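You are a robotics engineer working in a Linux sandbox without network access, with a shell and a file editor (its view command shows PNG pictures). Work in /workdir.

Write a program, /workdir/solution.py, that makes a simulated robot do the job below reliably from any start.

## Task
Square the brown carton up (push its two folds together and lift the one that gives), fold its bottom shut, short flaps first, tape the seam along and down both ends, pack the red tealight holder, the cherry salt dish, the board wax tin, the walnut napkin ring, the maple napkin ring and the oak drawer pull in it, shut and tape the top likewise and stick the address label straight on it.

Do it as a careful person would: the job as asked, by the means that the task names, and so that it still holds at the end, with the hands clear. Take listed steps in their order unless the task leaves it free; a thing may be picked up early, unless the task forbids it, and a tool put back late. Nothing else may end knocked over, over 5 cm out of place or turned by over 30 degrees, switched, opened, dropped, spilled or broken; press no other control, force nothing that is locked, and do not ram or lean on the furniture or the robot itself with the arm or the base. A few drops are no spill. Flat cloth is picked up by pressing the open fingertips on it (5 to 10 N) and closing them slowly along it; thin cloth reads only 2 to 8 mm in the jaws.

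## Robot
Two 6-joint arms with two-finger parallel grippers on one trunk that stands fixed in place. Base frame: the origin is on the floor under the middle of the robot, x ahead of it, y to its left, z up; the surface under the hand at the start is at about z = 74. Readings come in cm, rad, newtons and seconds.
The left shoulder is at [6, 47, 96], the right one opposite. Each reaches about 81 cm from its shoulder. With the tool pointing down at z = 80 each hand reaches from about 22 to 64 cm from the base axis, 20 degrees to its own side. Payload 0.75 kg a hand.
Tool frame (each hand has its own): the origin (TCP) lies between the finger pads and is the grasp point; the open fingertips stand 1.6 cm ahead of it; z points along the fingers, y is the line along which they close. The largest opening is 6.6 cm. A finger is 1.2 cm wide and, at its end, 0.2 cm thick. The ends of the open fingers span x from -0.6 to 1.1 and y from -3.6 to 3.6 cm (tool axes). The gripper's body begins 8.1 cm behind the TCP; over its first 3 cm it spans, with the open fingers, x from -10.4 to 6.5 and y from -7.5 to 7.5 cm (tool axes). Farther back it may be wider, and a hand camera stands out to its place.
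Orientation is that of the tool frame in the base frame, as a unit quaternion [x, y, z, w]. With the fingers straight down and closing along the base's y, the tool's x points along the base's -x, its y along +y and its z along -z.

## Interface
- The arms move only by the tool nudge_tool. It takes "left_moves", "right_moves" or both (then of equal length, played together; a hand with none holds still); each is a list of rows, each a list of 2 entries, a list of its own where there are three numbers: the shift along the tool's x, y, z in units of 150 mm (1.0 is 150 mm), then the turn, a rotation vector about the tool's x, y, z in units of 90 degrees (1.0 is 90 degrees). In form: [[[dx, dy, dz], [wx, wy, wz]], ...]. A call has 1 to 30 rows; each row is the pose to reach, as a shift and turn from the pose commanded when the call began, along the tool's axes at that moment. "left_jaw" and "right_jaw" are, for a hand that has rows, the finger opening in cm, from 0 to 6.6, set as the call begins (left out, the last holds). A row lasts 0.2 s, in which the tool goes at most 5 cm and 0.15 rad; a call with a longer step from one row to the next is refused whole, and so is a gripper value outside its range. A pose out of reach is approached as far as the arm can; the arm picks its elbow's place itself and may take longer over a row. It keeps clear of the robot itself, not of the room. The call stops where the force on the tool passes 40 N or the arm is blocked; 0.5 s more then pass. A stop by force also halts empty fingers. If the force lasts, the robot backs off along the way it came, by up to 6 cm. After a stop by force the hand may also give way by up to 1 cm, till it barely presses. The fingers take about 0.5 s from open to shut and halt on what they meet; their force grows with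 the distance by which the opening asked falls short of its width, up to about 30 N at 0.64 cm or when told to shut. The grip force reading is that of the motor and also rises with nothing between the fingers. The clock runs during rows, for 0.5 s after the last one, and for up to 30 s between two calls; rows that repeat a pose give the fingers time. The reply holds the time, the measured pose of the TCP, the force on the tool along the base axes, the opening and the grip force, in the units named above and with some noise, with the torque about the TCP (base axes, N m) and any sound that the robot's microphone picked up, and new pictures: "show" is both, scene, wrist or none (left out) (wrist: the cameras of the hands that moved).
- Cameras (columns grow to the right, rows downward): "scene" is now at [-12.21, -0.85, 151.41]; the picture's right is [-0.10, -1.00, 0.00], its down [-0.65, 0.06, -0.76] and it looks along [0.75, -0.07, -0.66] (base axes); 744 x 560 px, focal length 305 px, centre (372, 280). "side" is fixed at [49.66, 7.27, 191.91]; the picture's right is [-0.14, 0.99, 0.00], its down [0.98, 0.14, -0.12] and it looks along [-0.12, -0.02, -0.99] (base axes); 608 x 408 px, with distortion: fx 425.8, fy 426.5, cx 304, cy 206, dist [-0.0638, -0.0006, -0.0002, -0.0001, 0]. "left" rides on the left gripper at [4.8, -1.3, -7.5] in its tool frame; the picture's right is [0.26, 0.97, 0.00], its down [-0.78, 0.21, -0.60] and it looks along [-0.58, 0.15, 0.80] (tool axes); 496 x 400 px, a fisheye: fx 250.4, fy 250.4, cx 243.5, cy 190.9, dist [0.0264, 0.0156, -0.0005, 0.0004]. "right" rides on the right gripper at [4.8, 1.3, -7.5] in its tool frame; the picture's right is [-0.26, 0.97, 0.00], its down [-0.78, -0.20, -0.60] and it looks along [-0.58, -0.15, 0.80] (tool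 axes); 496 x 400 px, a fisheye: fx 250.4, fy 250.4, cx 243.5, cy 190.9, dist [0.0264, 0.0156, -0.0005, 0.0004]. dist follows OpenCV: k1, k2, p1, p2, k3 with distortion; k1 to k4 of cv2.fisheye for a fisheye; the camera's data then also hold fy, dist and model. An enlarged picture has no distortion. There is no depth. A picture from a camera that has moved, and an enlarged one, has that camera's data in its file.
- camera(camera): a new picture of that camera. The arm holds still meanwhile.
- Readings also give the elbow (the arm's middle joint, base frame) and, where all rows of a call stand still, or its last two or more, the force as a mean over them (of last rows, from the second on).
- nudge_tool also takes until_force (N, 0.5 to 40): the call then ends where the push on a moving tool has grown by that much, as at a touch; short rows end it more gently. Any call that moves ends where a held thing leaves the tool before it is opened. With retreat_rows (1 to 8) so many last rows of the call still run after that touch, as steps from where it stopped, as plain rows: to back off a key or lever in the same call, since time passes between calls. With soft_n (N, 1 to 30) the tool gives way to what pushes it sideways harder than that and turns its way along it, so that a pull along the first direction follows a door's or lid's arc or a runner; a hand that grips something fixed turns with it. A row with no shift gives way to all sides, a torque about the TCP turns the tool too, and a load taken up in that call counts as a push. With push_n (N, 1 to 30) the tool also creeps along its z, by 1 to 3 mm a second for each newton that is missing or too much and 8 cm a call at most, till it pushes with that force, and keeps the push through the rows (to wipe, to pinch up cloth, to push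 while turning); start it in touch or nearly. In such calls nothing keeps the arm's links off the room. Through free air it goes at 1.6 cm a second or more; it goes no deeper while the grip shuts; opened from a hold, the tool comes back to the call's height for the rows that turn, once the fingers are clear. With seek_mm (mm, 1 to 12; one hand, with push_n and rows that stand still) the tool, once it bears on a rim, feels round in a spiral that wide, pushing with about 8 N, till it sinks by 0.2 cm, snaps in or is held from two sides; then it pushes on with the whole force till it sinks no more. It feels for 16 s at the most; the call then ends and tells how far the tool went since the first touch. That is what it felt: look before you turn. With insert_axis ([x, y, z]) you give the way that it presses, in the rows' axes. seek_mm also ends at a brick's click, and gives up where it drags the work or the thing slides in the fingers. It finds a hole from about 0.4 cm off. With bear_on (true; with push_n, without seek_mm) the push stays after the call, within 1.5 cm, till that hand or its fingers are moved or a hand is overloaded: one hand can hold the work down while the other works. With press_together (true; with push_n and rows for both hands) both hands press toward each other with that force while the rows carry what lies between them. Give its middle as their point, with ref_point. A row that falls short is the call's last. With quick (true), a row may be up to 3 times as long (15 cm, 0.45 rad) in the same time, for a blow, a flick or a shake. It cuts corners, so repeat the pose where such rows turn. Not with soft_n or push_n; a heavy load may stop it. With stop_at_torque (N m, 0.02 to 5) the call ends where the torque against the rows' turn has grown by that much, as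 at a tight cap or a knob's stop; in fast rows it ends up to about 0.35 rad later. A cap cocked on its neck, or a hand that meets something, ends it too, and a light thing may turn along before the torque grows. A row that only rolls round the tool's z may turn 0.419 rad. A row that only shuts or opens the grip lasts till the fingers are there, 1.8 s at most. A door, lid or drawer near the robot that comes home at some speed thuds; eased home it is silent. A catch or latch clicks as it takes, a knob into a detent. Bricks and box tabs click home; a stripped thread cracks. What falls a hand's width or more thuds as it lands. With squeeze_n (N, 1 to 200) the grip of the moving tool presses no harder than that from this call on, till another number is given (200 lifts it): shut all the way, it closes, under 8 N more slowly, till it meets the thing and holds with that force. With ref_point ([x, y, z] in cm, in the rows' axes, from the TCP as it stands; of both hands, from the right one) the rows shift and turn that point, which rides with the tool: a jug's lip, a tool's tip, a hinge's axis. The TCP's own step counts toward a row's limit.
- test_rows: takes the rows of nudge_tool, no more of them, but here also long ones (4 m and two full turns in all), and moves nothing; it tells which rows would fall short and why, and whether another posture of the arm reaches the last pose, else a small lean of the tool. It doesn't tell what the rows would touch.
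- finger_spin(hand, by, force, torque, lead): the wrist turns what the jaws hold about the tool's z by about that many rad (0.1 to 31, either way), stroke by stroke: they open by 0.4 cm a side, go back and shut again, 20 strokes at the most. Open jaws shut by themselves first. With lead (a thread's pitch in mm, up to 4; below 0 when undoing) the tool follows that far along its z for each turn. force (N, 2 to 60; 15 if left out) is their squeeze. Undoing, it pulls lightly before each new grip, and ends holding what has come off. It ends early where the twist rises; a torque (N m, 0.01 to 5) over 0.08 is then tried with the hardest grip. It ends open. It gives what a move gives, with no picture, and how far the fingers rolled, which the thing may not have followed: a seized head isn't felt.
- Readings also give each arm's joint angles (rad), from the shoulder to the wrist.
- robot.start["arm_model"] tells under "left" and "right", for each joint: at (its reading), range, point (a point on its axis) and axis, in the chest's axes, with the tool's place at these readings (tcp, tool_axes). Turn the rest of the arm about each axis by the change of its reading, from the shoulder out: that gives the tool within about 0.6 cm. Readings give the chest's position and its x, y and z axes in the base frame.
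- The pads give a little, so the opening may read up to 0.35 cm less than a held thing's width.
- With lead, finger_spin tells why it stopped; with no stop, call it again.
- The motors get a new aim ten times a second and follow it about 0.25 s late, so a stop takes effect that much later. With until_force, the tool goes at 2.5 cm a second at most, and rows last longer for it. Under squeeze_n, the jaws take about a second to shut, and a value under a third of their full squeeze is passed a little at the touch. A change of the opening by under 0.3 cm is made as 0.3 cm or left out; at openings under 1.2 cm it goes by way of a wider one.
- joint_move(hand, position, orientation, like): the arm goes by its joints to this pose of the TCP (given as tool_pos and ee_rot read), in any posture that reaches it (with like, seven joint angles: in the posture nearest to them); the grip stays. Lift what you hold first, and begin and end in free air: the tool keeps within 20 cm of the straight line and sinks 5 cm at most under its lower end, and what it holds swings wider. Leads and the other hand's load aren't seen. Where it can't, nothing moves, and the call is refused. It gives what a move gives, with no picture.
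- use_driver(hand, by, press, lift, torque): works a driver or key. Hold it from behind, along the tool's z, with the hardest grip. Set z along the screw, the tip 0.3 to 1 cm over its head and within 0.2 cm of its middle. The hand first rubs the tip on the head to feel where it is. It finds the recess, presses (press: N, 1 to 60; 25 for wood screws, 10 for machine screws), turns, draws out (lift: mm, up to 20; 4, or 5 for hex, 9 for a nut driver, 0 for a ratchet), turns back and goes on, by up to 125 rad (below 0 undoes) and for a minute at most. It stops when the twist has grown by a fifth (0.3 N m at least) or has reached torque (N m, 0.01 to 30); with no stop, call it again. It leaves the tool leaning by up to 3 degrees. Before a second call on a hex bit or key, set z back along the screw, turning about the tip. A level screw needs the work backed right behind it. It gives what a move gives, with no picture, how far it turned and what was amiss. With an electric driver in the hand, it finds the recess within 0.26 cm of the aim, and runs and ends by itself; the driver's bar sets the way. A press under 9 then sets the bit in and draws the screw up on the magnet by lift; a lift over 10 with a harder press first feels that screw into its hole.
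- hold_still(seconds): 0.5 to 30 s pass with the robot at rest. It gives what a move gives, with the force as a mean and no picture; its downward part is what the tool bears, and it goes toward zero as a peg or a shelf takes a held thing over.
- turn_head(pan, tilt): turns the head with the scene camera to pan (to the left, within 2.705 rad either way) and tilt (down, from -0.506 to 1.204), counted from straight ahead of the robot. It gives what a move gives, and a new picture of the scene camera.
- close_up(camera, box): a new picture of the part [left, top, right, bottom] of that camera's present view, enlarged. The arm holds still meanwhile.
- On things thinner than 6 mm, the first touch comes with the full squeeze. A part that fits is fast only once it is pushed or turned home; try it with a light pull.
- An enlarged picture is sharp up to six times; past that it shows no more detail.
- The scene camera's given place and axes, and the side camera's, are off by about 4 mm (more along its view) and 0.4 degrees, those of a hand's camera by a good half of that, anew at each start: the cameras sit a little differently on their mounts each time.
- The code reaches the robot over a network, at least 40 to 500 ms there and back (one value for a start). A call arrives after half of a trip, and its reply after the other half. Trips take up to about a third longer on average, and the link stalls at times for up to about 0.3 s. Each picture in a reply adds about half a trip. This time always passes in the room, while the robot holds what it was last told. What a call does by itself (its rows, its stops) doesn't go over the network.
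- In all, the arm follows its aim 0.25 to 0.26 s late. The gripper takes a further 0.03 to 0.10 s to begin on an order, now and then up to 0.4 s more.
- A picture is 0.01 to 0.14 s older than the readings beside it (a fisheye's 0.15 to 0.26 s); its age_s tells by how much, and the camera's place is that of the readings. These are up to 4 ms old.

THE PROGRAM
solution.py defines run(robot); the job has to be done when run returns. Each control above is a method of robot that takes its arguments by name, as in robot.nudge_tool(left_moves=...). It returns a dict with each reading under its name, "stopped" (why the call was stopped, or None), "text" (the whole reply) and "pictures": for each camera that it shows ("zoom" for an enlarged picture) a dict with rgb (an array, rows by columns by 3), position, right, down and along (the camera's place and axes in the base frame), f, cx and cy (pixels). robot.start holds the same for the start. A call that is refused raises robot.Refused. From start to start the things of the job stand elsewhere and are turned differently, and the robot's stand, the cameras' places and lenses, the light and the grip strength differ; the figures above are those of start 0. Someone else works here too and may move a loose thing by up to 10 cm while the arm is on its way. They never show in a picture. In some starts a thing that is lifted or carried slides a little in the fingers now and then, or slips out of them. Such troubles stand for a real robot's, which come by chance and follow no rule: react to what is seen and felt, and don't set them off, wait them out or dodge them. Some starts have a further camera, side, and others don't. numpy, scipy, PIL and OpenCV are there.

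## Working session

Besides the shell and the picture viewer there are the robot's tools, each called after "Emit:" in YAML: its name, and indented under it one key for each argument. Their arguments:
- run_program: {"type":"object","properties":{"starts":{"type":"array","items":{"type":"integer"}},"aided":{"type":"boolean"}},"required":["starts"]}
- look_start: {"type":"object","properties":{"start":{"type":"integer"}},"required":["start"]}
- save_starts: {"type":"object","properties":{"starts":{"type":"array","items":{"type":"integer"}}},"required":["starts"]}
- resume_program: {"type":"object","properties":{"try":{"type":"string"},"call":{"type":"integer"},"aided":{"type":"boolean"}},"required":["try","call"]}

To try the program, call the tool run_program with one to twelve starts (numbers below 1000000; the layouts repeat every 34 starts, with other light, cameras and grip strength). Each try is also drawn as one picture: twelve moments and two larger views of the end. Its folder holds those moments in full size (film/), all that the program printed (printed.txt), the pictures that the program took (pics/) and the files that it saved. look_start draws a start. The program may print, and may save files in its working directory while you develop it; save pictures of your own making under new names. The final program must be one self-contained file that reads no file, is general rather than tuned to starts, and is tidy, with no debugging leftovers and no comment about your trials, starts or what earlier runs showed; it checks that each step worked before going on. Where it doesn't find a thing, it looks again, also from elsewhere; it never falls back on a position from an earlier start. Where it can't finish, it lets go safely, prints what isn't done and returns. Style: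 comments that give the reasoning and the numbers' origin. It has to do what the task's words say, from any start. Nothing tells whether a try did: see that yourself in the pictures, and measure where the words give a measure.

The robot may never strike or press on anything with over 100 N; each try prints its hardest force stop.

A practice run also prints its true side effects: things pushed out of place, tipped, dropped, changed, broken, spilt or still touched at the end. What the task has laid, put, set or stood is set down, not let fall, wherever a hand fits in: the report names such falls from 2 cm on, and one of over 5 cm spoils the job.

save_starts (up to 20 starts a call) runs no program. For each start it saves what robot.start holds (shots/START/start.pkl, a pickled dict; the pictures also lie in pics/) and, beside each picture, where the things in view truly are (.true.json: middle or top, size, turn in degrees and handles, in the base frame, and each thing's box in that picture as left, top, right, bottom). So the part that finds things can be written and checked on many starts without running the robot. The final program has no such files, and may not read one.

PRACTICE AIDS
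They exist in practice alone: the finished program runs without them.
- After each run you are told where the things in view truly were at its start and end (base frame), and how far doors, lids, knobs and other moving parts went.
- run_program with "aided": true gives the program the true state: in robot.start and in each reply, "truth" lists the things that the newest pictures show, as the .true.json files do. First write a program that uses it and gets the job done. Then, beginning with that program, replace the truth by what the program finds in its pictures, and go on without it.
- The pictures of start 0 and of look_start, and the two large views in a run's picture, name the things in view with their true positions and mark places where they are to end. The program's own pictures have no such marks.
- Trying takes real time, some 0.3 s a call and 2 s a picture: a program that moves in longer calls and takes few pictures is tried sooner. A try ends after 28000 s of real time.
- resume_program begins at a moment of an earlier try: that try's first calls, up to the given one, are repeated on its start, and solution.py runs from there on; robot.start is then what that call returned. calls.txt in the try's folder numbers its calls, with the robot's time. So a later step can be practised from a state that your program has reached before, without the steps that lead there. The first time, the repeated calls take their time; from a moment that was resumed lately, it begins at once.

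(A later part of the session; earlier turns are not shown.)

```bash
cd /workdir; cat > /tmp/summ.py <<'E'
import pickle,json,glob
for s in range(34):
    T={}
    for f in glob.glob(f'shots/{s}/pics/*.true.json'):
        for t in json.load(open(f))['things']: T[t['name']]=t
    d=pickle.load(open(f'shots/{s}/start.pkl','rb'))
    c=T.get('brown carton'); l=T.get('address label')
    print(s,list(d['pictures']),'cart',c and (c['centre'],c['size'],c['yaw']),'label',l and (l['centre'],l['yaw'],l['size']), 'L',d['left_tool_pos'],'R',d['right_tool_pos'])
    print('    ',[(n,t['centre'],t['size']) for n,t in T.items() if 'carton' not in n and 'label' not in n])
E
python3 /tmp/summ.py
```

```text
0 ['scene', 'right', 'left', 'side'] cart ([39.8, 10.6, 74.2], [22.0, 10.1, 0.4], -98.0) label ([55.0, -46.5, 81.5], -88.0, [7.0, 10.0, 0.0]) L [37.23, 35.49, 102.64] R [28.68, 2.02, 94.79]
     [('red tealight holder', [53.3, 31.2, 76.9], [5.2, 5.2, 3.4]), ('cherry salt dish', [62.1, 48.6, 76.7], [5.6, 5.6, 3.0]), ('board wax tin', [48.1, 38.3, 76.3], [5.5, 5.5, 2.3]), ('walnut napkin ring', [67.3, 41.5, 76.7], [4.7, 4.7, 3.0]), ('maple napkin ring', [55.1, 43.5, 76.7], [4.7, 4.7, 3.0]), ('oak drawer pull', [60.3, 36.3, 76.9], [4.2, 4.2, 3.5])]
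1 ['scene', 'right', 'left', 'side'] cart ([46.4, 7.9, 74.2], [22.0, 10.1, 0.4], -90.0) label ([51.2, -45.9, 81.5], -92.0, [7.0, 10.0, 0.0]) L [41.16, 34.18, 102.77] R [28.7, -1.66, 94.95]
     [('red tealight holder', [68.3, 32.9, 76.9], [5.2, 5.2, 3.4]), ('cherry salt dish', [50.1, 39.9, 76.7], [5.6, 5.6, 3.0]), ('board wax tin', [61.8, 27.0, 76.3], [5.5, 5.5, 2.3]), ('walnut napkin ring', [56.6, 45.8, 76.7], [4.7, 4.7, 3.0]), ('maple napkin ring', [55.9, 33.4, 76.7], [4.7, 4.7, 3.0]), ('oak drawer pull', [62.5, 39.4, 76.9], [4.2, 4.2, 3.5]), ('order board', [59.2, 36.4, 74.6], [18.0, 26.0, 1.2])]
2 ['scene', 'right', 'left', 'side'] cart ([47.5, 6.7, 74.2], [22.0, 10.1, 0.4], -99.0) label ([56.0, -47.8, 81.5], -126.0, [7.0, 10.0, 0.0]) L [40.11, 42.33, 98.3] R [34.8, -5.08, 97.39]
     [('red tealight holder', [54.6, 38.9, 76.9], [5.2, 5.2, 3.4]), ('cherry salt dish', [37.6, 29.3, 76.7], [5.6, 5.6, 3.0]), ('board wax tin', [55.0, 30.1, 76.3], [5.5, 5.5, 2.3]), ('walnut napkin ring', [37.2, 38.1, 76.7], [4.7, 4.7, 3.0]), ('maple napkin ring', [46.3, 29.7, 76.7], [4.7, 4.7, 3.0]), ('oak drawer pull', [45.9, 38.5, 76.9], [4.2, 4.2, 3.5]), ('order board', [46.1, 34.1, 74.6], [18.0, 26.0, 1.2])]
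3 ['scene', 'right', 'left', 'side'] cart ([33.4, 4.9, 74.2], [22.0, 10.1, 0.4], -77.0) label ([45.7, -47.4, 81.5], -115.0, [7.0, 10.0, 0.0]) L [41.42, 38.24, 98.19] R [28.79, -0.89, 101.54]
     [('red tealight holder', [37.6, 45.4, 76.9], [5.2, 5.2, 3.4]), ('cherry salt dish', [44.7, 27.3, 76.7], [5.6, 5.6, 3.0]), ('board wax tin', [46.4, 44.6, 76.3], [5.5, 5.5, 2.3]), ('walnut napkin ring', [36.0, 28.1, 76.7], [4.7, 4.7, 3.0]), ('maple napkin ring', [45.5, 36.0, 76.7], [4.7, 4.7, 3.0]), ('oak drawer pull', [36.8, 36.8, 76.9], [4.2, 4.2, 3.5]), ('order board', [41.2, 36.4, 74.6], [18.0, 26.0, 1.2])]
4 ['scene', 'right', 'left', 'side'] cart None label ([49.7, -41.0, 81.5], -90.0, [7.0, 10.0, 0.0]) L [29.16, 38.44, 103.22] R [28.7, 0.48, 94.87]
     [('red tealight holder', [35.0, 35.7, 76.9], [5.2, 5.2, 3.4]), ('cherry salt dish', [49.2, 49.1, 76.7], [5.6, 5.6, 3.0]), ('board wax tin', [32.5, 44.2, 76.3], [5.5, 5.5, 2.3]), ('walnut napkin ring', [51.7, 40.7, 76.7], [4.7, 4.7, 3.0]), ('maple napkin ring', [40.8, 46.6, 76.7], [4.7, 4.7, 3.0]), ('oak drawer pull', [43.3, 38.2, 76.9], [4.2, 4.2, 3.5]), ('order board', [42.1, 42.4, 74.6], [18.0, 26.0, 1.2])]
5 ['scene', 'right', 'left', 'side'] cart ([42.3, 10.5, 74.2], [22.0, 10.1, 0.4], -74.0) label ([51.6, -45.1, 81.5], -105.0, [7.0, 10.0, 0.0]) L [37.19, 29.7, 104.42] R [28.83, -1.44, 106.56]
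     [('red tealight holder', [46.3, 31.6, 76.9], [5.2, 5.2, 3.4]), ('cherry salt dish', [64.3, 39.1, 76.7], [5.6, 5.6, 3.0]), ('board wax tin', [47.0, 40.4, 76.3], [5.5, 5.5, 2.3]), ('walnut napkin ring', [63.6, 30.3, 76.7], [4.7, 4.7, 3.0]), ('maple napkin ring', [55.6, 39.7, 76.7], [4.7, 4.7, 3.0]), ('oak drawer pull', [55.0, 31.0, 76.9], [4.2, 4.2, 3.5]), ('order board', [55.3, 35.3, 74.6], [18.0, 26.0, 1.2])]
6 ['scene', 'right', 'left', 'side'] cart None label ([49.2, -48.1, 81.5], -87.0, [7.0, 10.0, 0.0]) L [32.32, 32.97, 103.22] R [28.6, 3.59, 97.99]
     [('red tealight holder', [29.4, 48.3, 76.9], [5.2, 5.2, 3.4]), ('cherry salt dish', [41.3, 32.8, 76.7], [5.6, 5.6, 3.0]), ('board wax tin', [38.1, 49.9, 76.3], [5.5, 5.5, 2.3]), ('walnut napkin ring', [32.6, 31.2, 76.7], [4.7, 4.7, 3.0]), ('maple napkin ring', [39.7, 41.3, 76.7], [4.7, 4.7, 3.0]), ('oak drawer pull', [31.0, 39.7, 76.9], [4.2, 4.2, 3.5]), ('order board', [35.4, 40.5, 74.6], [18.0, 26.0, 1.2])]
7 ['scene', 'right', 'left', 'side'] cart None label ([47.3, -46.3, 81.5], -95.0, [7.0, 10.0, 0.0]) L [34.02, 24.3, 107.8] R [28.84, -1.16, 107.69]
     [('red tealight holder', [58.1, 25.1, 76.9], [5.2, 5.2, 3.4]), ('cherry salt dish', [52.5, 43.8, 76.7], [5.6, 5.6, 3.0]), ('board wax tin', [49.4, 26.7, 76.3], [5.5, 5.5, 2.3]), ('walnut napkin ring', [61.2, 42.2, 76.7], [4.7, 4.7, 3.0]), ('maple napkin ring', [51.0, 35.2, 76.7], [4.7, 4.7, 3.0]), ('oak drawer pull', [59.6, 33.7, 76.9], [4.2, 4.2, 3.5]), ('order board', [55.3, 34.4, 74.6], [18.0, 26.0, 1.2])]
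8 ['scene', 'right', 'left', 'side'] cart ([49.3, 10.0, 74.2], [22.0, 10.1, 0.4], -88.0) label ([60.2, -42.4, 81.5], -100.0, [7.0, 10.0, 0.0]) L [32.07, 30.57, 105.99] R [35.12, -2.92, 98.72]
     [('red tealight holder', [44.8, 30.5, 76.9], [5.2, 5.2, 3.4]), ('cherry salt dish', [50.1, 49.3, 76.7], [5.6, 5.6, 3.0]), ('board wax tin', [38.3, 36.5, 76.3], [5.5, 5.5, 2.3]), ('walnut napkin ring', [56.6, 43.3, 76.7], [4.7, 4.7, 3.0]), ('maple napkin ring', [44.2, 42.9, 76.7], [4.7, 4.7, 3.0]), ('oak drawer pull', [50.7, 36.9, 76.9], [4.2, 4.2, 3.5]), ('red tape gun', [48.1, -23.5, 76.9], [30.7, 12.5, 5.8])]
9 ['scene', 'right', 'left', 'side'] cart ([42.8, 8.9, 74.2], [22.0, 10.1, 0.4], -101.0) label ([57.6, -47.2, 81.5], -80.0, [7.0, 10.0, 0.0]) L [34.39, 41.37, 106.76] R [28.75, -2.22, 103.45]
     [('red tealight holder', [50.5, 34.1, 76.9], [5.2, 5.2, 3.4]), ('cherry salt dish', [66.1, 45.8, 76.7], [5.6, 5.6, 3.0]), ('board wax tin', [48.9, 42.8, 76.3], [5.5, 5.5, 2.3]), ('walnut napkin ring', [67.6, 37.1, 76.7], [4.7, 4.7, 3.0]), ('maple napkin ring', [57.5, 44.3, 76.7], [4.7, 4.7, 3.0]), ('oak drawer pull', [59.0, 35.6, 76.9], [4.2, 4.2, 3.5])]
10 ['scene', 'right', 'left', 'side'] cart None label ([44.9, -47.7, 81.5], -124.0, [7.0, 10.0, 0.0]) L [33.31, 30.56, 101.97] R [35.13, -2.78, 99.66]
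     [('red tealight holder', [60.0, 30.0, 76.9], [5.2, 5.2, 3.4]), ('cherry salt dish', [42.7, 39.0, 76.7], [5.6, 5.6, 3.0]), ('board wax tin', [52.9, 24.9, 76.3], [5.5, 5.5, 2.3]), ('walnut napkin ring', [49.8, 44.1, 76.7], [4.7, 4.7, 3.0]), ('maple napkin ring', [47.8, 31.9, 76.7], [4.7, 4.7, 3.0]), ('oak drawer pull', [54.9, 37.1, 76.9], [4.2, 4.2, 3.5])]
11 ['scene', 'right', 'left', 'side'] cart ([47.0, 6.0, 74.2], [22.0, 10.1, 0.4], -89.0) label ([43.1, -50.2, 81.5], -58.0, [7.0, 10.0, 0.0]) L [38.61, 28.52, 103.49] R [28.7, -0.03, 94.85]
     [('red tealight holder', [49.2, 26.8, 76.9], [5.2, 5.2, 3.4]), ('cherry salt dish', [59.0, 43.6, 76.7], [5.6, 5.6, 3.0]), ('board wax tin', [44.4, 34.1, 76.3], [5.5, 5.5, 2.3]), ('walnut napkin ring', [63.8, 36.3, 76.7], [4.7, 4.7, 3.0]), ('maple napkin ring', [51.7, 38.9, 76.7], [4.7, 4.7, 3.0]), ('oak drawer pull', [56.5, 31.5, 76.9], [4.2, 4.2, 3.5]), ('order board', [54.1, 35.2, 74.6], [18.0, 26.0, 1.2])]
12 ['scene', 'right', 'left', 'side'] cart ([47.0, -4.0, 74.2], [22.0, 10.1, 0.4], -90.0) label ([54.7, -56.0, 81.5], -90.0, [7.0, 10.0, 0.0]) L [42.21, 22.27, 99.63] R [34.56, -6.48, 98.28]
     [('red tealight holder', [63.2, 30.4, 76.9], [5.2, 5.2, 3.4]), ('cherry salt dish', [43.8, 29.4, 76.7], [5.6, 5.6, 3.0]), ('board wax tin', [59.7, 22.4, 76.3], [5.5, 5.5, 2.3]), ('walnut napkin ring', [47.3, 37.4, 76.7], [4.7, 4.7, 3.0]), ('maple napkin ring', [51.7, 25.9, 76.7], [4.7, 4.7, 3.0]), ('oak drawer pull', [55.3, 33.9, 76.9], [4.2, 4.2, 3.5]), ('order board', [53.5, 29.9, 74.6], [18.0, 26.0, 1.2])]
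13 ['scene', 'right', 'left', 'side'] cart ([36.6, 7.7, 74.2], [22.0, 10.1, 0.4], -88.0) label ([48.2, -51.4, 81.5], -61.0, [7.0, 10.0, 0.0]) L [34.72, 42.72, 103.18] R [28.74, 1.12, 94.83]
     [('red tealight holder', [53.0, 33.0, 76.9], [5.2, 5.2, 3.4]), ('cherry salt dish', [35.2, 41.0, 76.7], [5.6, 5.6, 3.0]), ('board wax tin', [46.1, 27.5, 76.3], [5.5, 5.5, 2.3]), ('walnut napkin ring', [42.1, 46.5, 76.7], [4.7, 4.7, 3.0]), ('maple napkin ring', [40.7, 34.2, 76.7], [4.7, 4.7, 3.0]), ('oak drawer pull', [47.5, 39.8, 76.9], [4.2, 4.2, 3.5])]
14 ['scene', 'right', 'left', 'side'] cart ([42.0, 11.0, 74.2], [22.0, 10.1, 0.4], -90.0) label ([49.7, -41.0, 81.5], -90.0, [7.0, 10.0, 0.0]) L [32.99, 32.85, 106.05] R [28.44, 4.26, 94.77]
     [('red tealight holder', [38.1, 33.2, 76.9], [5.2, 5.2, 3.4]), ('cherry salt dish', [51.9, 47.0, 76.7], [5.6, 5.6, 3.0]), ('board wax tin', [35.4, 41.6, 76.3], [5.5, 5.5, 2.3]), ('walnut napkin ring', [54.6, 38.6, 76.7], [4.7, 4.7, 3.0]), ('maple napkin ring', [43.6, 44.3, 76.7], [4.7, 4.7, 3.0]), ('oak drawer pull', [46.4, 35.9, 76.9], [4.2, 4.2, 3.5])]
15 ['scene', 'right', 'left', 'side'] cart ([40.7, -3.5, 74.2], [22.0, 10.1, 0.4], -71.0) label ([50.1, -60.8, 81.5], -73.0, [7.0, 10.0, 0.0]) L [35.46, 22.1, 103.95] R [28.38, -4.96, 105.39]
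     [('red tealight holder', [40.6, 21.8, 76.9], [5.2, 5.2, 3.4]), ('cherry salt dish', [57.6, 31.2, 76.7], [5.6, 5.6, 3.0]), ('board wax tin', [40.2, 30.5, 76.3], [5.5, 5.5, 2.3]), ('walnut napkin ring', [58.0, 22.5, 76.7], [4.7, 4.7, 3.0]), ('maple napkin ring', [48.9, 30.9, 76.7], [4.7, 4.7, 3.0]), ('oak drawer pull', [49.3, 22.1, 76.9], [4.2, 4.2, 3.5]), ('order board', [49.1, 26.5, 74.6], [18.0, 26.0, 1.2])]
16 ['scene', 'right', 'left', 'side'] cart ([39.7, 9.1, 74.2], [22.0, 10.1, 0.4], -97.0) label ([45.1, -48.3, 81.5], -125.0, [7.0, 10.0, 0.0]) L [37.13, 41.73, 107.08] R [28.71, 0.89, 94.85]
     [('red tealight holder', [64.2, 29.6, 76.9], [5.2, 5.2, 3.4]), ('cherry salt dish', [51.7, 44.6, 76.7], [5.6, 5.6, 3.0]), ('board wax tin', [55.7, 27.7, 76.3], [5.5, 5.5, 2.3]), ('walnut napkin ring', [60.3, 46.6, 76.7], [4.7, 4.7, 3.0]), ('maple napkin ring', [53.7, 36.1, 76.7], [4.7, 4.7, 3.0]), ('oak drawer pull', [62.3, 38.1, 76.9], [4.2, 4.2, 3.5])]
17 ['scene', 'right', 'left', 'side'] cart ([43.3, 11.4, 74.2], [22.0, 10.1, 0.4], -79.0) label ([42.5, -42.5, 81.5], -108.0, [7.0, 10.0, 0.0]) L [36.73, 35.15, 98.67] R [28.82, 0.39, 103.41]
     [('red tealight holder', [50.3, 50.2, 76.9], [5.2, 5.2, 3.4]), ('cherry salt dish', [46.7, 31.0, 76.7], [5.6, 5.6, 3.0]), ('board wax tin', [57.3, 44.8, 76.3], [5.5, 5.5, 2.3]), ('walnut napkin ring', [39.7, 36.4, 76.7], [4.7, 4.7, 3.0]), ('maple napkin ring', [52.0, 37.9, 76.7], [4.7, 4.7, 3.0]), ('oak drawer pull', [45.0, 43.3, 76.9], [4.2, 4.2, 3.5]), ('order board', [48.5, 40.6, 74.6], [18.0, 26.0, 1.2])]
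18 ['scene', 'right', 'left', 'side'] cart ([42.0, 1.0, 74.2], [22.0, 10.1, 0.4], -90.0) label ([49.7, -51.0, 81.5], -90.0, [7.0, 10.0, 0.0]) L [39.31, 31.55, 102.82] R [28.67, -2.93, 105.9]
     [('red tealight holder', [64.2, 33.6, 76.9], [5.2, 5.2, 3.4]), ('cherry salt dish', [46.6, 25.0, 76.7], [5.6, 5.6, 3.0]), ('board wax tin', [64.0, 24.8, 76.3], [5.5, 5.5, 2.3]), ('walnut napkin ring', [46.8, 33.8, 76.7], [4.7, 4.7, 3.0]), ('maple napkin ring', [55.3, 24.9, 76.7], [4.7, 4.7, 3.0]), ('oak drawer pull', [55.5, 33.7, 76.9], [4.2, 4.2, 3.5]), ('order board', [55.4, 29.3, 74.6], [18.0, 26.0, 1.2])]
19 ['scene', 'right', 'left', 'side'] cart ([46.8, 0.1, 74.2], [22.0, 10.1, 0.4], -106.0) label ([48.1, -55.6, 81.5], -80.0, [7.0, 10.0, 0.0]) L [40.72, 36.93, 104.15] R [28.74, -2.34, 106.28]
     [('red tealight holder', [59.8, 25.3, 76.9], [5.2, 5.2, 3.4]), ('cherry salt dish', [50.4, 42.3, 76.7], [5.6, 5.6, 3.0]), ('board wax tin', [51.0, 25.0, 76.3], [5.5, 5.5, 2.3]), ('walnut napkin ring', [59.2, 42.6, 76.7], [4.7, 4.7, 3.0]), ('maple napkin ring', [50.7, 33.6, 76.7], [4.7, 4.7, 3.0]), ('oak drawer pull', [59.5, 34.0, 76.9], [4.2, 4.2, 3.5]), ('order board', [55.1, 33.8, 74.6], [18.0, 26.0, 1.2])]
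20 ['scene', 'right', 'left', 'side'] cart ([44.9, -8.3, 74.2], [22.0, 10.1, 0.4], -101.0) label ([50.9, -58.1, 81.5], -119.0, [7.0, 10.0, 0.0]) L [36.23, 20.76, 102.65] R [33.98, -9.32, 100.35]
     [('red tealight holder', [43.9, 26.4, 76.9], [5.2, 5.2, 3.4]), ('cherry salt dish', [63.2, 29.2, 76.7], [5.6, 5.6, 3.0]), ('board wax tin', [46.7, 34.7, 76.3], [5.5, 5.5, 2.3]), ('walnut napkin ring', [60.4, 20.8, 76.7], [4.7, 4.7, 3.0]), ('maple napkin ring', [55.0, 31.9, 76.7], [4.7, 4.7, 3.0]), ('oak drawer pull', [52.1, 23.6, 76.9], [4.2, 4.2, 3.5])]
21 ['scene', 'right', 'left', 'side'] cart ([38.0, -4.9, 74.2], [22.0, 10.1, 0.4], -64.0) label ([43.0, -56.5, 81.5], -94.0, [7.0, 10.0, 0.0]) L [43.89, 28.3, 100.83] R [34.0, -9.29, 102.49]
     [('red tealight holder', [66.1, 24.7, 76.9], [5.2, 5.2, 3.4]), ('cherry salt dish', [46.9, 21.7, 76.7], [5.6, 5.6, 3.0]), ('board wax tin', [63.4, 16.3, 76.3], [5.5, 5.5, 2.3]), ('walnut napkin ring', [49.6, 30.1, 76.7], [4.7, 4.7, 3.0]), ('maple napkin ring', [55.1, 19.0, 76.7], [4.7, 4.7, 3.0]), ('oak drawer pull', [57.9, 27.4, 76.9], [4.2, 4.2, 3.5]), ('order board', [56.5, 23.2, 74.6], [18.0, 26.0, 1.2])]
22 ['scene', 'right', 'left', 'side'] cart ([47.3, 7.7, 74.2], [22.0, 10.1, 0.4], -91.0) label ([66.2, -49.6, 81.5], -79.0, [7.0, 10.0, 0.0]) L [39.0, 34.68, 102.82] R [34.89, -4.81, 98.75]
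     [('red tealight holder', [63.8, 46.1, 76.9], [5.2, 5.2, 3.4]), ('cherry salt dish', [48.4, 34.2, 76.7], [5.6, 5.6, 3.0]), ('board wax tin', [65.5, 37.5, 76.3], [5.5, 5.5, 2.3]), ('walnut napkin ring', [46.7, 42.9, 76.7], [4.7, 4.7, 3.0]), ('maple napkin ring', [56.9, 35.8, 76.7], [4.7, 4.7, 3.0]), ('oak drawer pull', [55.3, 44.5, 76.9], [4.2, 4.2, 3.5]), ('order board', [56.1, 40.2, 74.6], [18.0, 26.0, 1.2])]
23 ['scene', 'right', 'left', 'side'] cart ([38.2, -0.6, 74.2], [22.0, 10.1, 0.4], -1.0) label ([56.0, -54.4, 81.5], -101.0, [7.0, 10.0, 0.0]) L [34.87, 22.93, 101.83] R [34.54, -6.87, 100.95]
     [('red tealight holder', [54.5, 32.3, 76.9], [5.2, 5.2, 3.4]), ('cherry salt dish', [35.1, 33.3, 76.7], [5.6, 5.6, 3.0]), ('board wax tin', [50.1, 24.6, 76.3], [5.5, 5.5, 2.3]), ('walnut napkin ring', [39.5, 41.0, 76.7], [4.7, 4.7, 3.0]), ('maple napkin ring', [42.6, 29.0, 76.7], [4.7, 4.7, 3.0]), ('oak drawer pull', [47.0, 36.6, 76.9], [4.2, 4.2, 3.5]), ('order board', [44.8, 32.8, 74.6], [18.0, 26.0, 1.2])]
24 ['scene', 'right', 'left', 'side'] cart ([36.1, 13.1, 74.2], [22.0, 10.1, 0.4], -107.0) label ([41.5, -43.4, 81.5], -79.0, [7.0, 10.0, 0.0]) L [34.02, 36.57, 102.87] R [28.61, 3.34, 94.81]
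     [('red tealight holder', [36.4, 35.4, 76.9], [5.2, 5.2, 3.4]), ('cherry salt dish', [41.5, 54.2, 76.7], [5.6, 5.6, 3.0]), ('board wax tin', [29.8, 41.3, 76.3], [5.5, 5.5, 2.3]), ('walnut napkin ring', [48.0, 48.3, 76.7], [4.7, 4.7, 3.0]), ('maple napkin ring', [35.7, 47.7, 76.7], [4.7, 4.7, 3.0]), ('oak drawer pull', [42.2, 41.8, 76.9], [4.2, 4.2, 3.5])]
25 ['scene', 'right', 'left', 'side'] cart None label ([49.2, -51.0, 81.5], -74.0, [7.0, 10.0, 0.0]) L [34.32, 32.93, 106.11] R [28.86, -0.02, 103.52]
     [('red tealight holder', [55.4, 25.1, 76.9], [5.2, 5.2, 3.4]), ('cherry salt dish', [51.0, 44.1, 76.7], [5.6, 5.6, 3.0]), ('board wax tin', [46.8, 27.2, 76.3], [5.5, 5.5, 2.3]), ('walnut napkin ring', [59.6, 42.0, 76.7], [4.7, 4.7, 3.0]), ('maple napkin ring', [48.9, 35.7, 76.7], [4.7, 4.7, 3.0]), ('oak drawer pull', [57.5, 33.5, 76.9], [4.2, 4.2, 3.5]), ('order board', [53.2, 34.6, 74.6], [18.0, 26.0, 1.2])]
26 ['scene', 'right', 'left', 'side'] cart ([47.0, 4.2, 74.2], [22.0, 10.1, 0.4], -84.0) label ([55.6, -47.8, 81.5], -76.0, [7.0, 10.0, 0.0]) L [45.32, 33.72, 102.43] R [28.48, -4.55, 106.24]
     [('red tealight holder', [51.6, 27.1, 76.9], [5.2, 5.2, 3.4]), ('cherry salt dish', [67.2, 38.7, 76.7], [5.6, 5.6, 3.0]), ('board wax tin', [50.1, 35.8, 76.3], [5.5, 5.5, 2.3]), ('walnut napkin ring', [68.7, 30.0, 76.7], [4.7, 4.7, 3.0]), ('maple napkin ring', [58.7, 37.2, 76.7], [4.7, 4.7, 3.0]), ('oak drawer pull', [60.1, 28.6, 76.9], [4.2, 4.2, 3.5]), ('order board', [59.4, 32.9, 74.6], [18.0, 26.0, 1.2])]
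27 ['scene', 'right', 'left', 'side'] cart ([37.0, 18.4, 74.2], [22.0, 10.1, 0.4], -89.0) label ([49.7, -41.0, 81.5], -90.0, [7.0, 10.0, 0.0]) L [33.3, 47.67, 105.42] R [28.71, 1.98, 94.79]
     [('red tealight holder', [51.9, 47.2, 76.9], [5.2, 5.2, 3.4]), ('cherry salt dish', [33.2, 41.6, 76.7], [5.6, 5.6, 3.0]), ('board wax tin', [50.4, 38.6, 76.3], [5.5, 5.5, 2.3]), ('walnut napkin ring', [34.8, 50.3, 76.7], [4.7, 4.7, 3.0]), ('maple napkin ring', [41.8, 40.1, 76.7], [4.7, 4.7, 3.0]), ('oak drawer pull', [43.4, 48.7, 76.9], [4.2, 4.2, 3.5])]
28 ['scene', 'right', 'left', 'side'] cart ([48.7, -5.6, 74.2], [22.0, 10.1, 0.4], -75.0) label ([53.0, -61.7, 81.5], -58.0, [7.0, 10.0, 0.0]) L [30.13, 74.1, 103.63] R [27.29, -9.39, 105.56]
     [('red tealight holder', [59.7, 16.5, 76.9], [5.2, 5.2, 3.4]), ('cherry salt dish', [51.2, 34.0, 76.7], [5.6, 5.6, 3.0]), ('board wax tin', [50.9, 16.6, 76.3], [5.5, 5.5, 2.3]), ('walnut napkin ring', [60.0, 33.9, 76.7], [4.7, 4.7, 3.0]), ('maple napkin ring', [51.1, 25.3, 76.7], [4.7, 4.7, 3.0]), ('oak drawer pull', [59.9, 25.2, 76.9], [4.2, 4.2, 3.5])]
29 ['scene', 'right', 'left', 'side'] cart ([42.1, -6.0, 74.2], [22.0, 10.1, 0.4], -94.0) label ([54.9, -59.1, 81.5], -98.0, [7.0, 10.0, 0.0]) L [36.46, 20.46, 104.62] R [33.15, -11.91, 100.01]
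     [('red tealight holder', [46.5, 29.6, 76.9], [5.2, 5.2, 3.4]), ('cherry salt dish', [56.5, 12.8, 76.7], [5.6, 5.6, 3.0]), ('board wax tin', [55.3, 30.2, 76.3], [5.5, 5.5, 2.3]), ('walnut napkin ring', [47.7, 12.2, 76.7], [4.7, 4.7, 3.0]), ('maple napkin ring', [55.9, 21.5, 76.7], [4.7, 4.7, 3.0]), ('oak drawer pull', [47.1, 20.9, 76.9], [4.2, 4.2, 3.5])]
30 ['scene', 'right', 'left', 'side'] cart ([48.2, 3.4, 74.2], [22.0, 10.1, 0.4], -97.0) label ([63.9, -50.0, 81.5], -99.0, [7.0, 10.0, 0.0]) L [38.53, 30.16, 100.73] R [34.48, -7.13, 102.06]
     [('red tealight holder', [65.7, 28.9, 76.9], [5.2, 5.2, 3.4]), ('cherry salt dish', [49.8, 40.3, 76.7], [5.6, 5.6, 3.0]), ('board wax tin', [57.9, 24.9, 76.3], [5.5, 5.5, 2.3]), ('walnut napkin ring', [57.6, 44.3, 76.7], [4.7, 4.7, 3.0]), ('maple napkin ring', [53.9, 32.6, 76.7], [4.7, 4.7, 3.0]), ('oak drawer pull', [61.6, 36.6, 76.9], [4.2, 4.2, 3.5]), ('order board', [57.8, 34.6, 74.6], [18.0, 26.0, 1.2])]
31 ['scene', 'right', 'left', 'side'] cart ([41.8, 6.8, 74.2], [22.0, 10.1, 0.4], -85.0) label ([47.7, -50.2, 81.5], -69.0, [7.0, 10.0, 0.0]) L [40.5, 44.09, 103.13] R [28.8, 1.3, 98.24]
     [('red tealight holder', [35.0, 27.9, 76.9], [5.2, 5.2, 3.4]), ('cherry salt dish', [48.6, 41.9, 76.7], [5.6, 5.6, 3.0]), ('board wax tin', [32.1, 36.2, 76.3], [5.5, 5.5, 2.3]), ('walnut napkin ring', [51.5, 33.6, 76.7], [4.7, 4.7, 3.0]), ('maple napkin ring', [40.3, 39.1, 76.7], [4.7, 4.7, 3.0]), ('oak drawer pull', [43.3, 30.7, 76.9], [4.2, 4.2, 3.5]), ('order board', [41.8, 34.9, 74.6], [18.0, 26.0, 1.2])]
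32 ['scene', 'right', 'left', 'side'] cart ([46.2, 12.3, 74.2], [22.0, 10.1, 0.4], -99.0) label ([47.8, -43.0, 81.5], -89.0, [7.0, 10.0, 0.0]) L [39.05, 41.52, 98.17] R [28.6, 3.46, 94.78]
     [('red tealight holder', [55.2, 43.6, 76.9], [5.2, 5.2, 3.4]), ('cherry salt dish', [38.7, 33.2, 76.7], [5.6, 5.6, 3.0]), ('board wax tin', [56.0, 34.9, 76.3], [5.5, 5.5, 2.3]), ('walnut napkin ring', [37.9, 41.9, 76.7], [4.7, 4.7, 3.0]), ('maple napkin ring', [47.4, 34.0, 76.7], [4.7, 4.7, 3.0]), ('oak drawer pull', [46.5, 42.8, 76.9], [4.2, 4.2, 3.5]), ('order board', [47.0, 38.4, 74.6], [18.0, 26.0, 1.2])]
33 ['scene', 'right', 'left', 'side'] cart ([47.0, 6.0, 74.2], [22.0, 10.1, 0.4], -90.0) label ([54.7, -46.0, 81.5], -90.0, [7.0, 10.0, 0.0]) L [23.49, 78.48, 98.78] R [28.5, -4.35, 102.49]
     [('red tealight holder', [54.3, 29.5, 76.9], [5.2, 5.2, 3.4]), ('cherry salt dish', [66.3, 44.8, 76.7], [5.6, 5.6, 3.0]), ('board wax tin', [50.5, 37.4, 76.3], [5.5, 5.5, 2.3]), ('walnut napkin ring', [70.0, 36.8, 76.7], [4.7, 4.7, 3.0]), ('maple napkin ring', [58.4, 41.1, 76.7], [4.7, 4.7, 3.0]), ('oak drawer pull', [62.1, 33.1, 76.9], [4.2, 4.2, 3.5])]
```

```bash
cd /workdir; cat > /tmp/mont.py <<'E'
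import pickle,cv2,numpy as np
ims=[]
for s in range(34):
    d=pickle.load(open(f'shots/{s}/start.pkl','rb'))
    im=d['pictures']['scene']['rgb'][150:500,120:640].copy()
    cv2.putText(im,str(s),(5,20),0,0.7,(255,0,0),2)
    ims.append(im)
while len(ims)%12: ims.append(ims[0]*0)
for k in range(3):
    M=np.vstack([np.hstack(ims[k*12+r*3:k*12+r*3+3]) for r in range(4)])
    cv2.imwrite(f'/tmp/m{k}.png',M[...,::-1])
E
python3 /tmp/mont.py
```

```text
(no output)
```

View /tmp/m0.png

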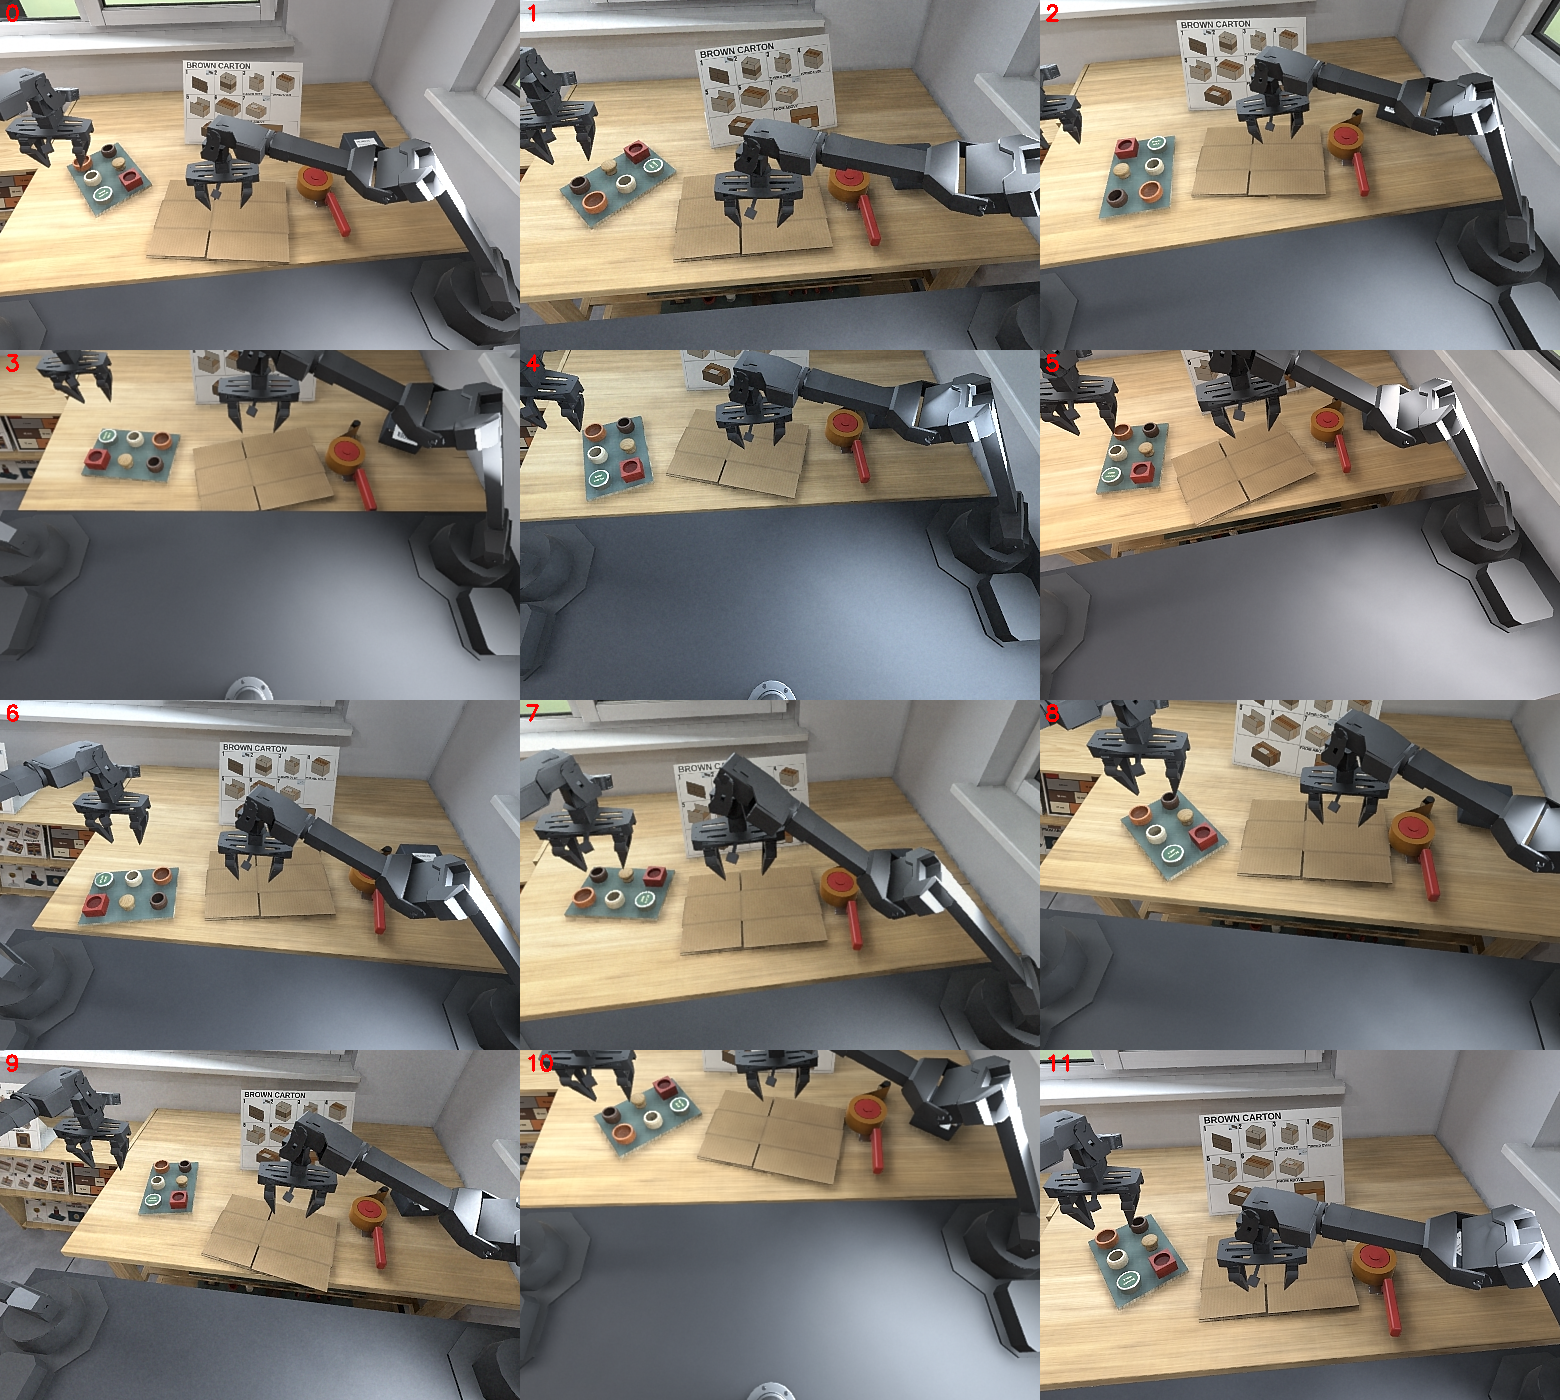

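View /tmp/m1.png

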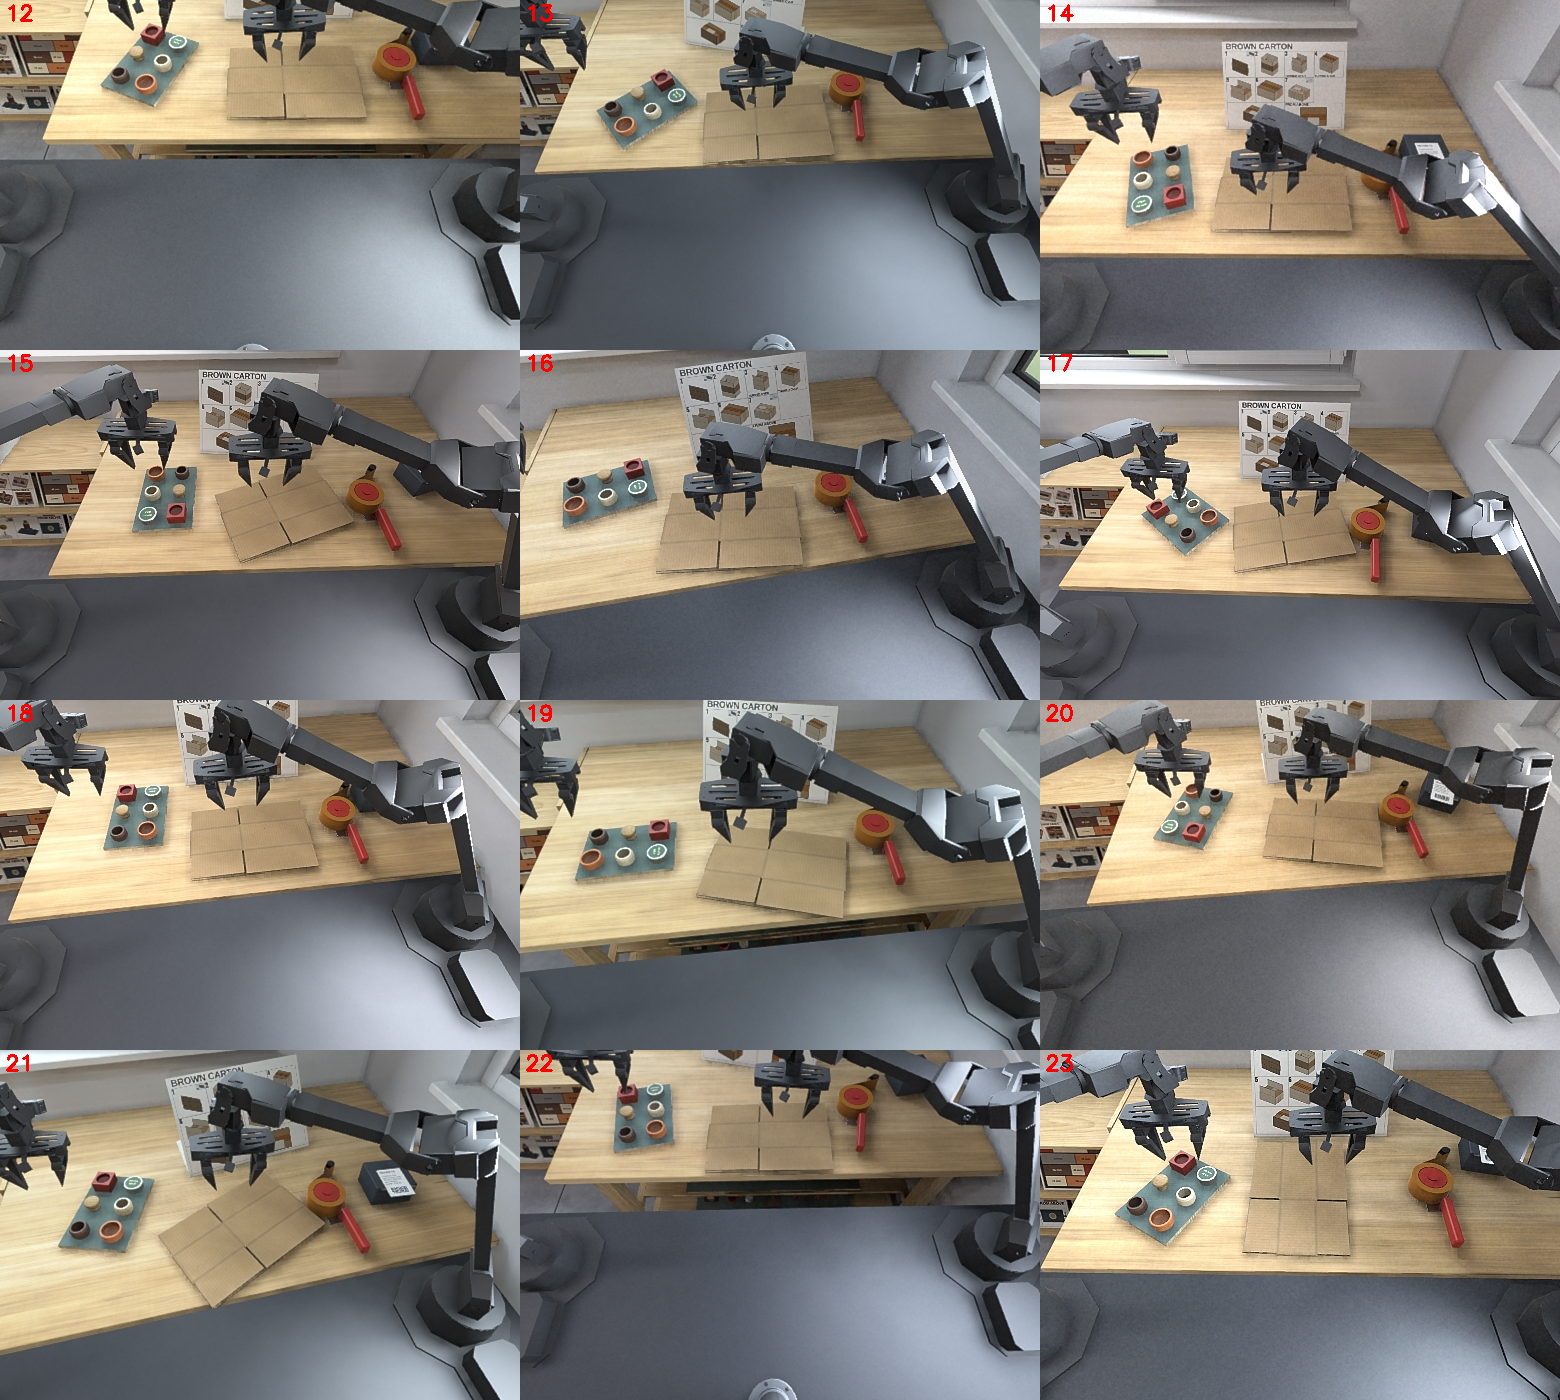

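View /tmp/m2.png

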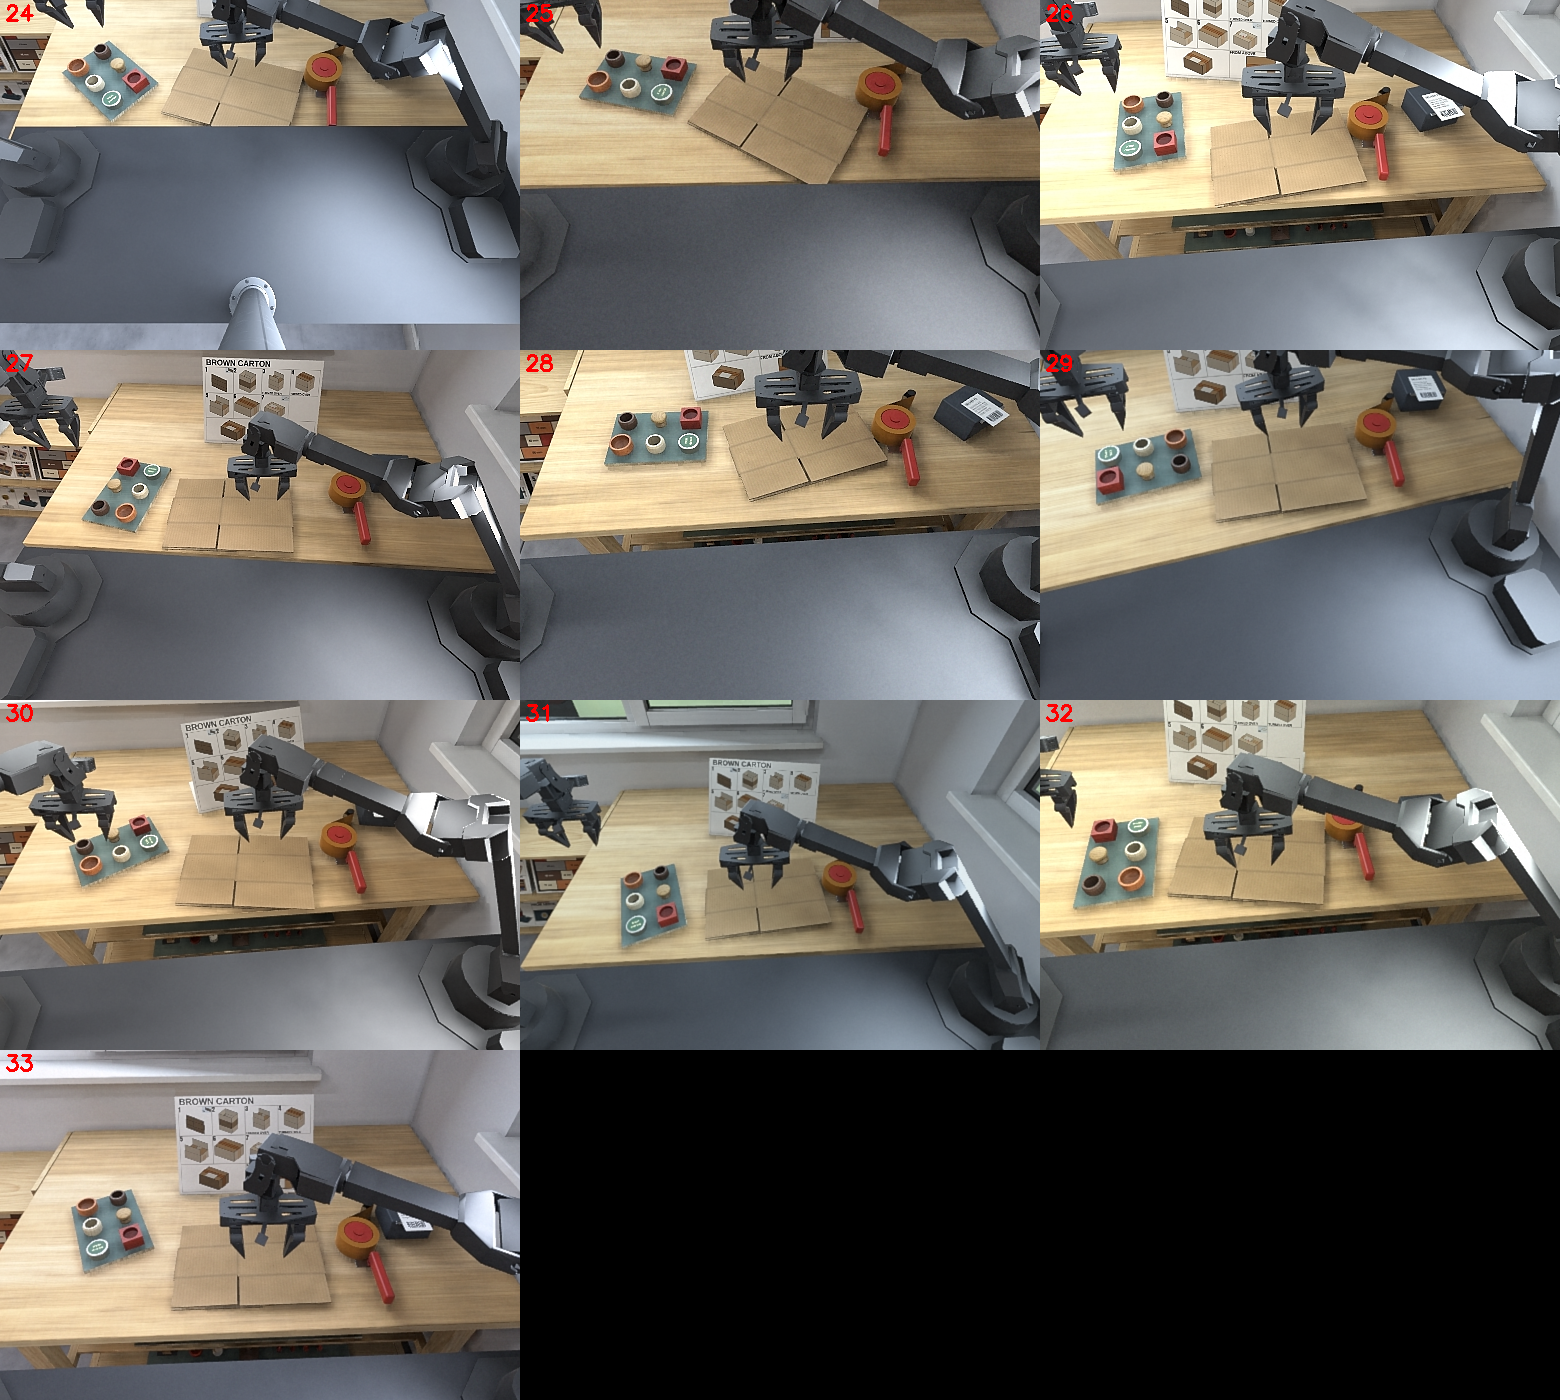

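```bash
cd /workdir; cat > solution.py <<'E'
import numpy as np, json
from scipy.spatial.transform import Rotation as Rot
from PIL import Image
def save(r,name,cam='zoom'):
    Image.fromarray(r['pictures'][cam]['rgb']).save(name+'.png')
def run(robot):
    print([a for a in dir(robot) if not a.startswith('_')])
    print(json.dumps(robot.start.get('truth'))[:6000])
    r=robot.joint_move(hand='right',position=[25,-60,110],orientation=[0,1,0,0]); print(r['text'])
    r=robot.joint_move(hand='left',position=[25,60,110],orientation=[0,1,0,0]); print(r['text'])
    r=robot.camera(camera='scene'); print(r['text']); print(json.dumps(r.get('truth')))
    r=robot.camera(camera='side'); print(json.dumps(r.get('truth')))
    r=robot.close_up(camera='scene',box=[295,200,435,305]); save(r,'card'); print(r['text']); print({k:v for k,v in r['pictures']['zoom'].items() if k!='rgb'}, r['pictures']['zoom']['rgb'].shape)
    r=robot.close_up(camera='scene',box=[390,280,520,395]); save(r,'gun')
    r=robot.close_up(camera='side',box=[60,145,230,300]); save(r,'gun_side')
    r=robot.close_up(camera='scene',box=[250,315,430,425]); save(r,'carton')
E
```

```text
(no output)
```

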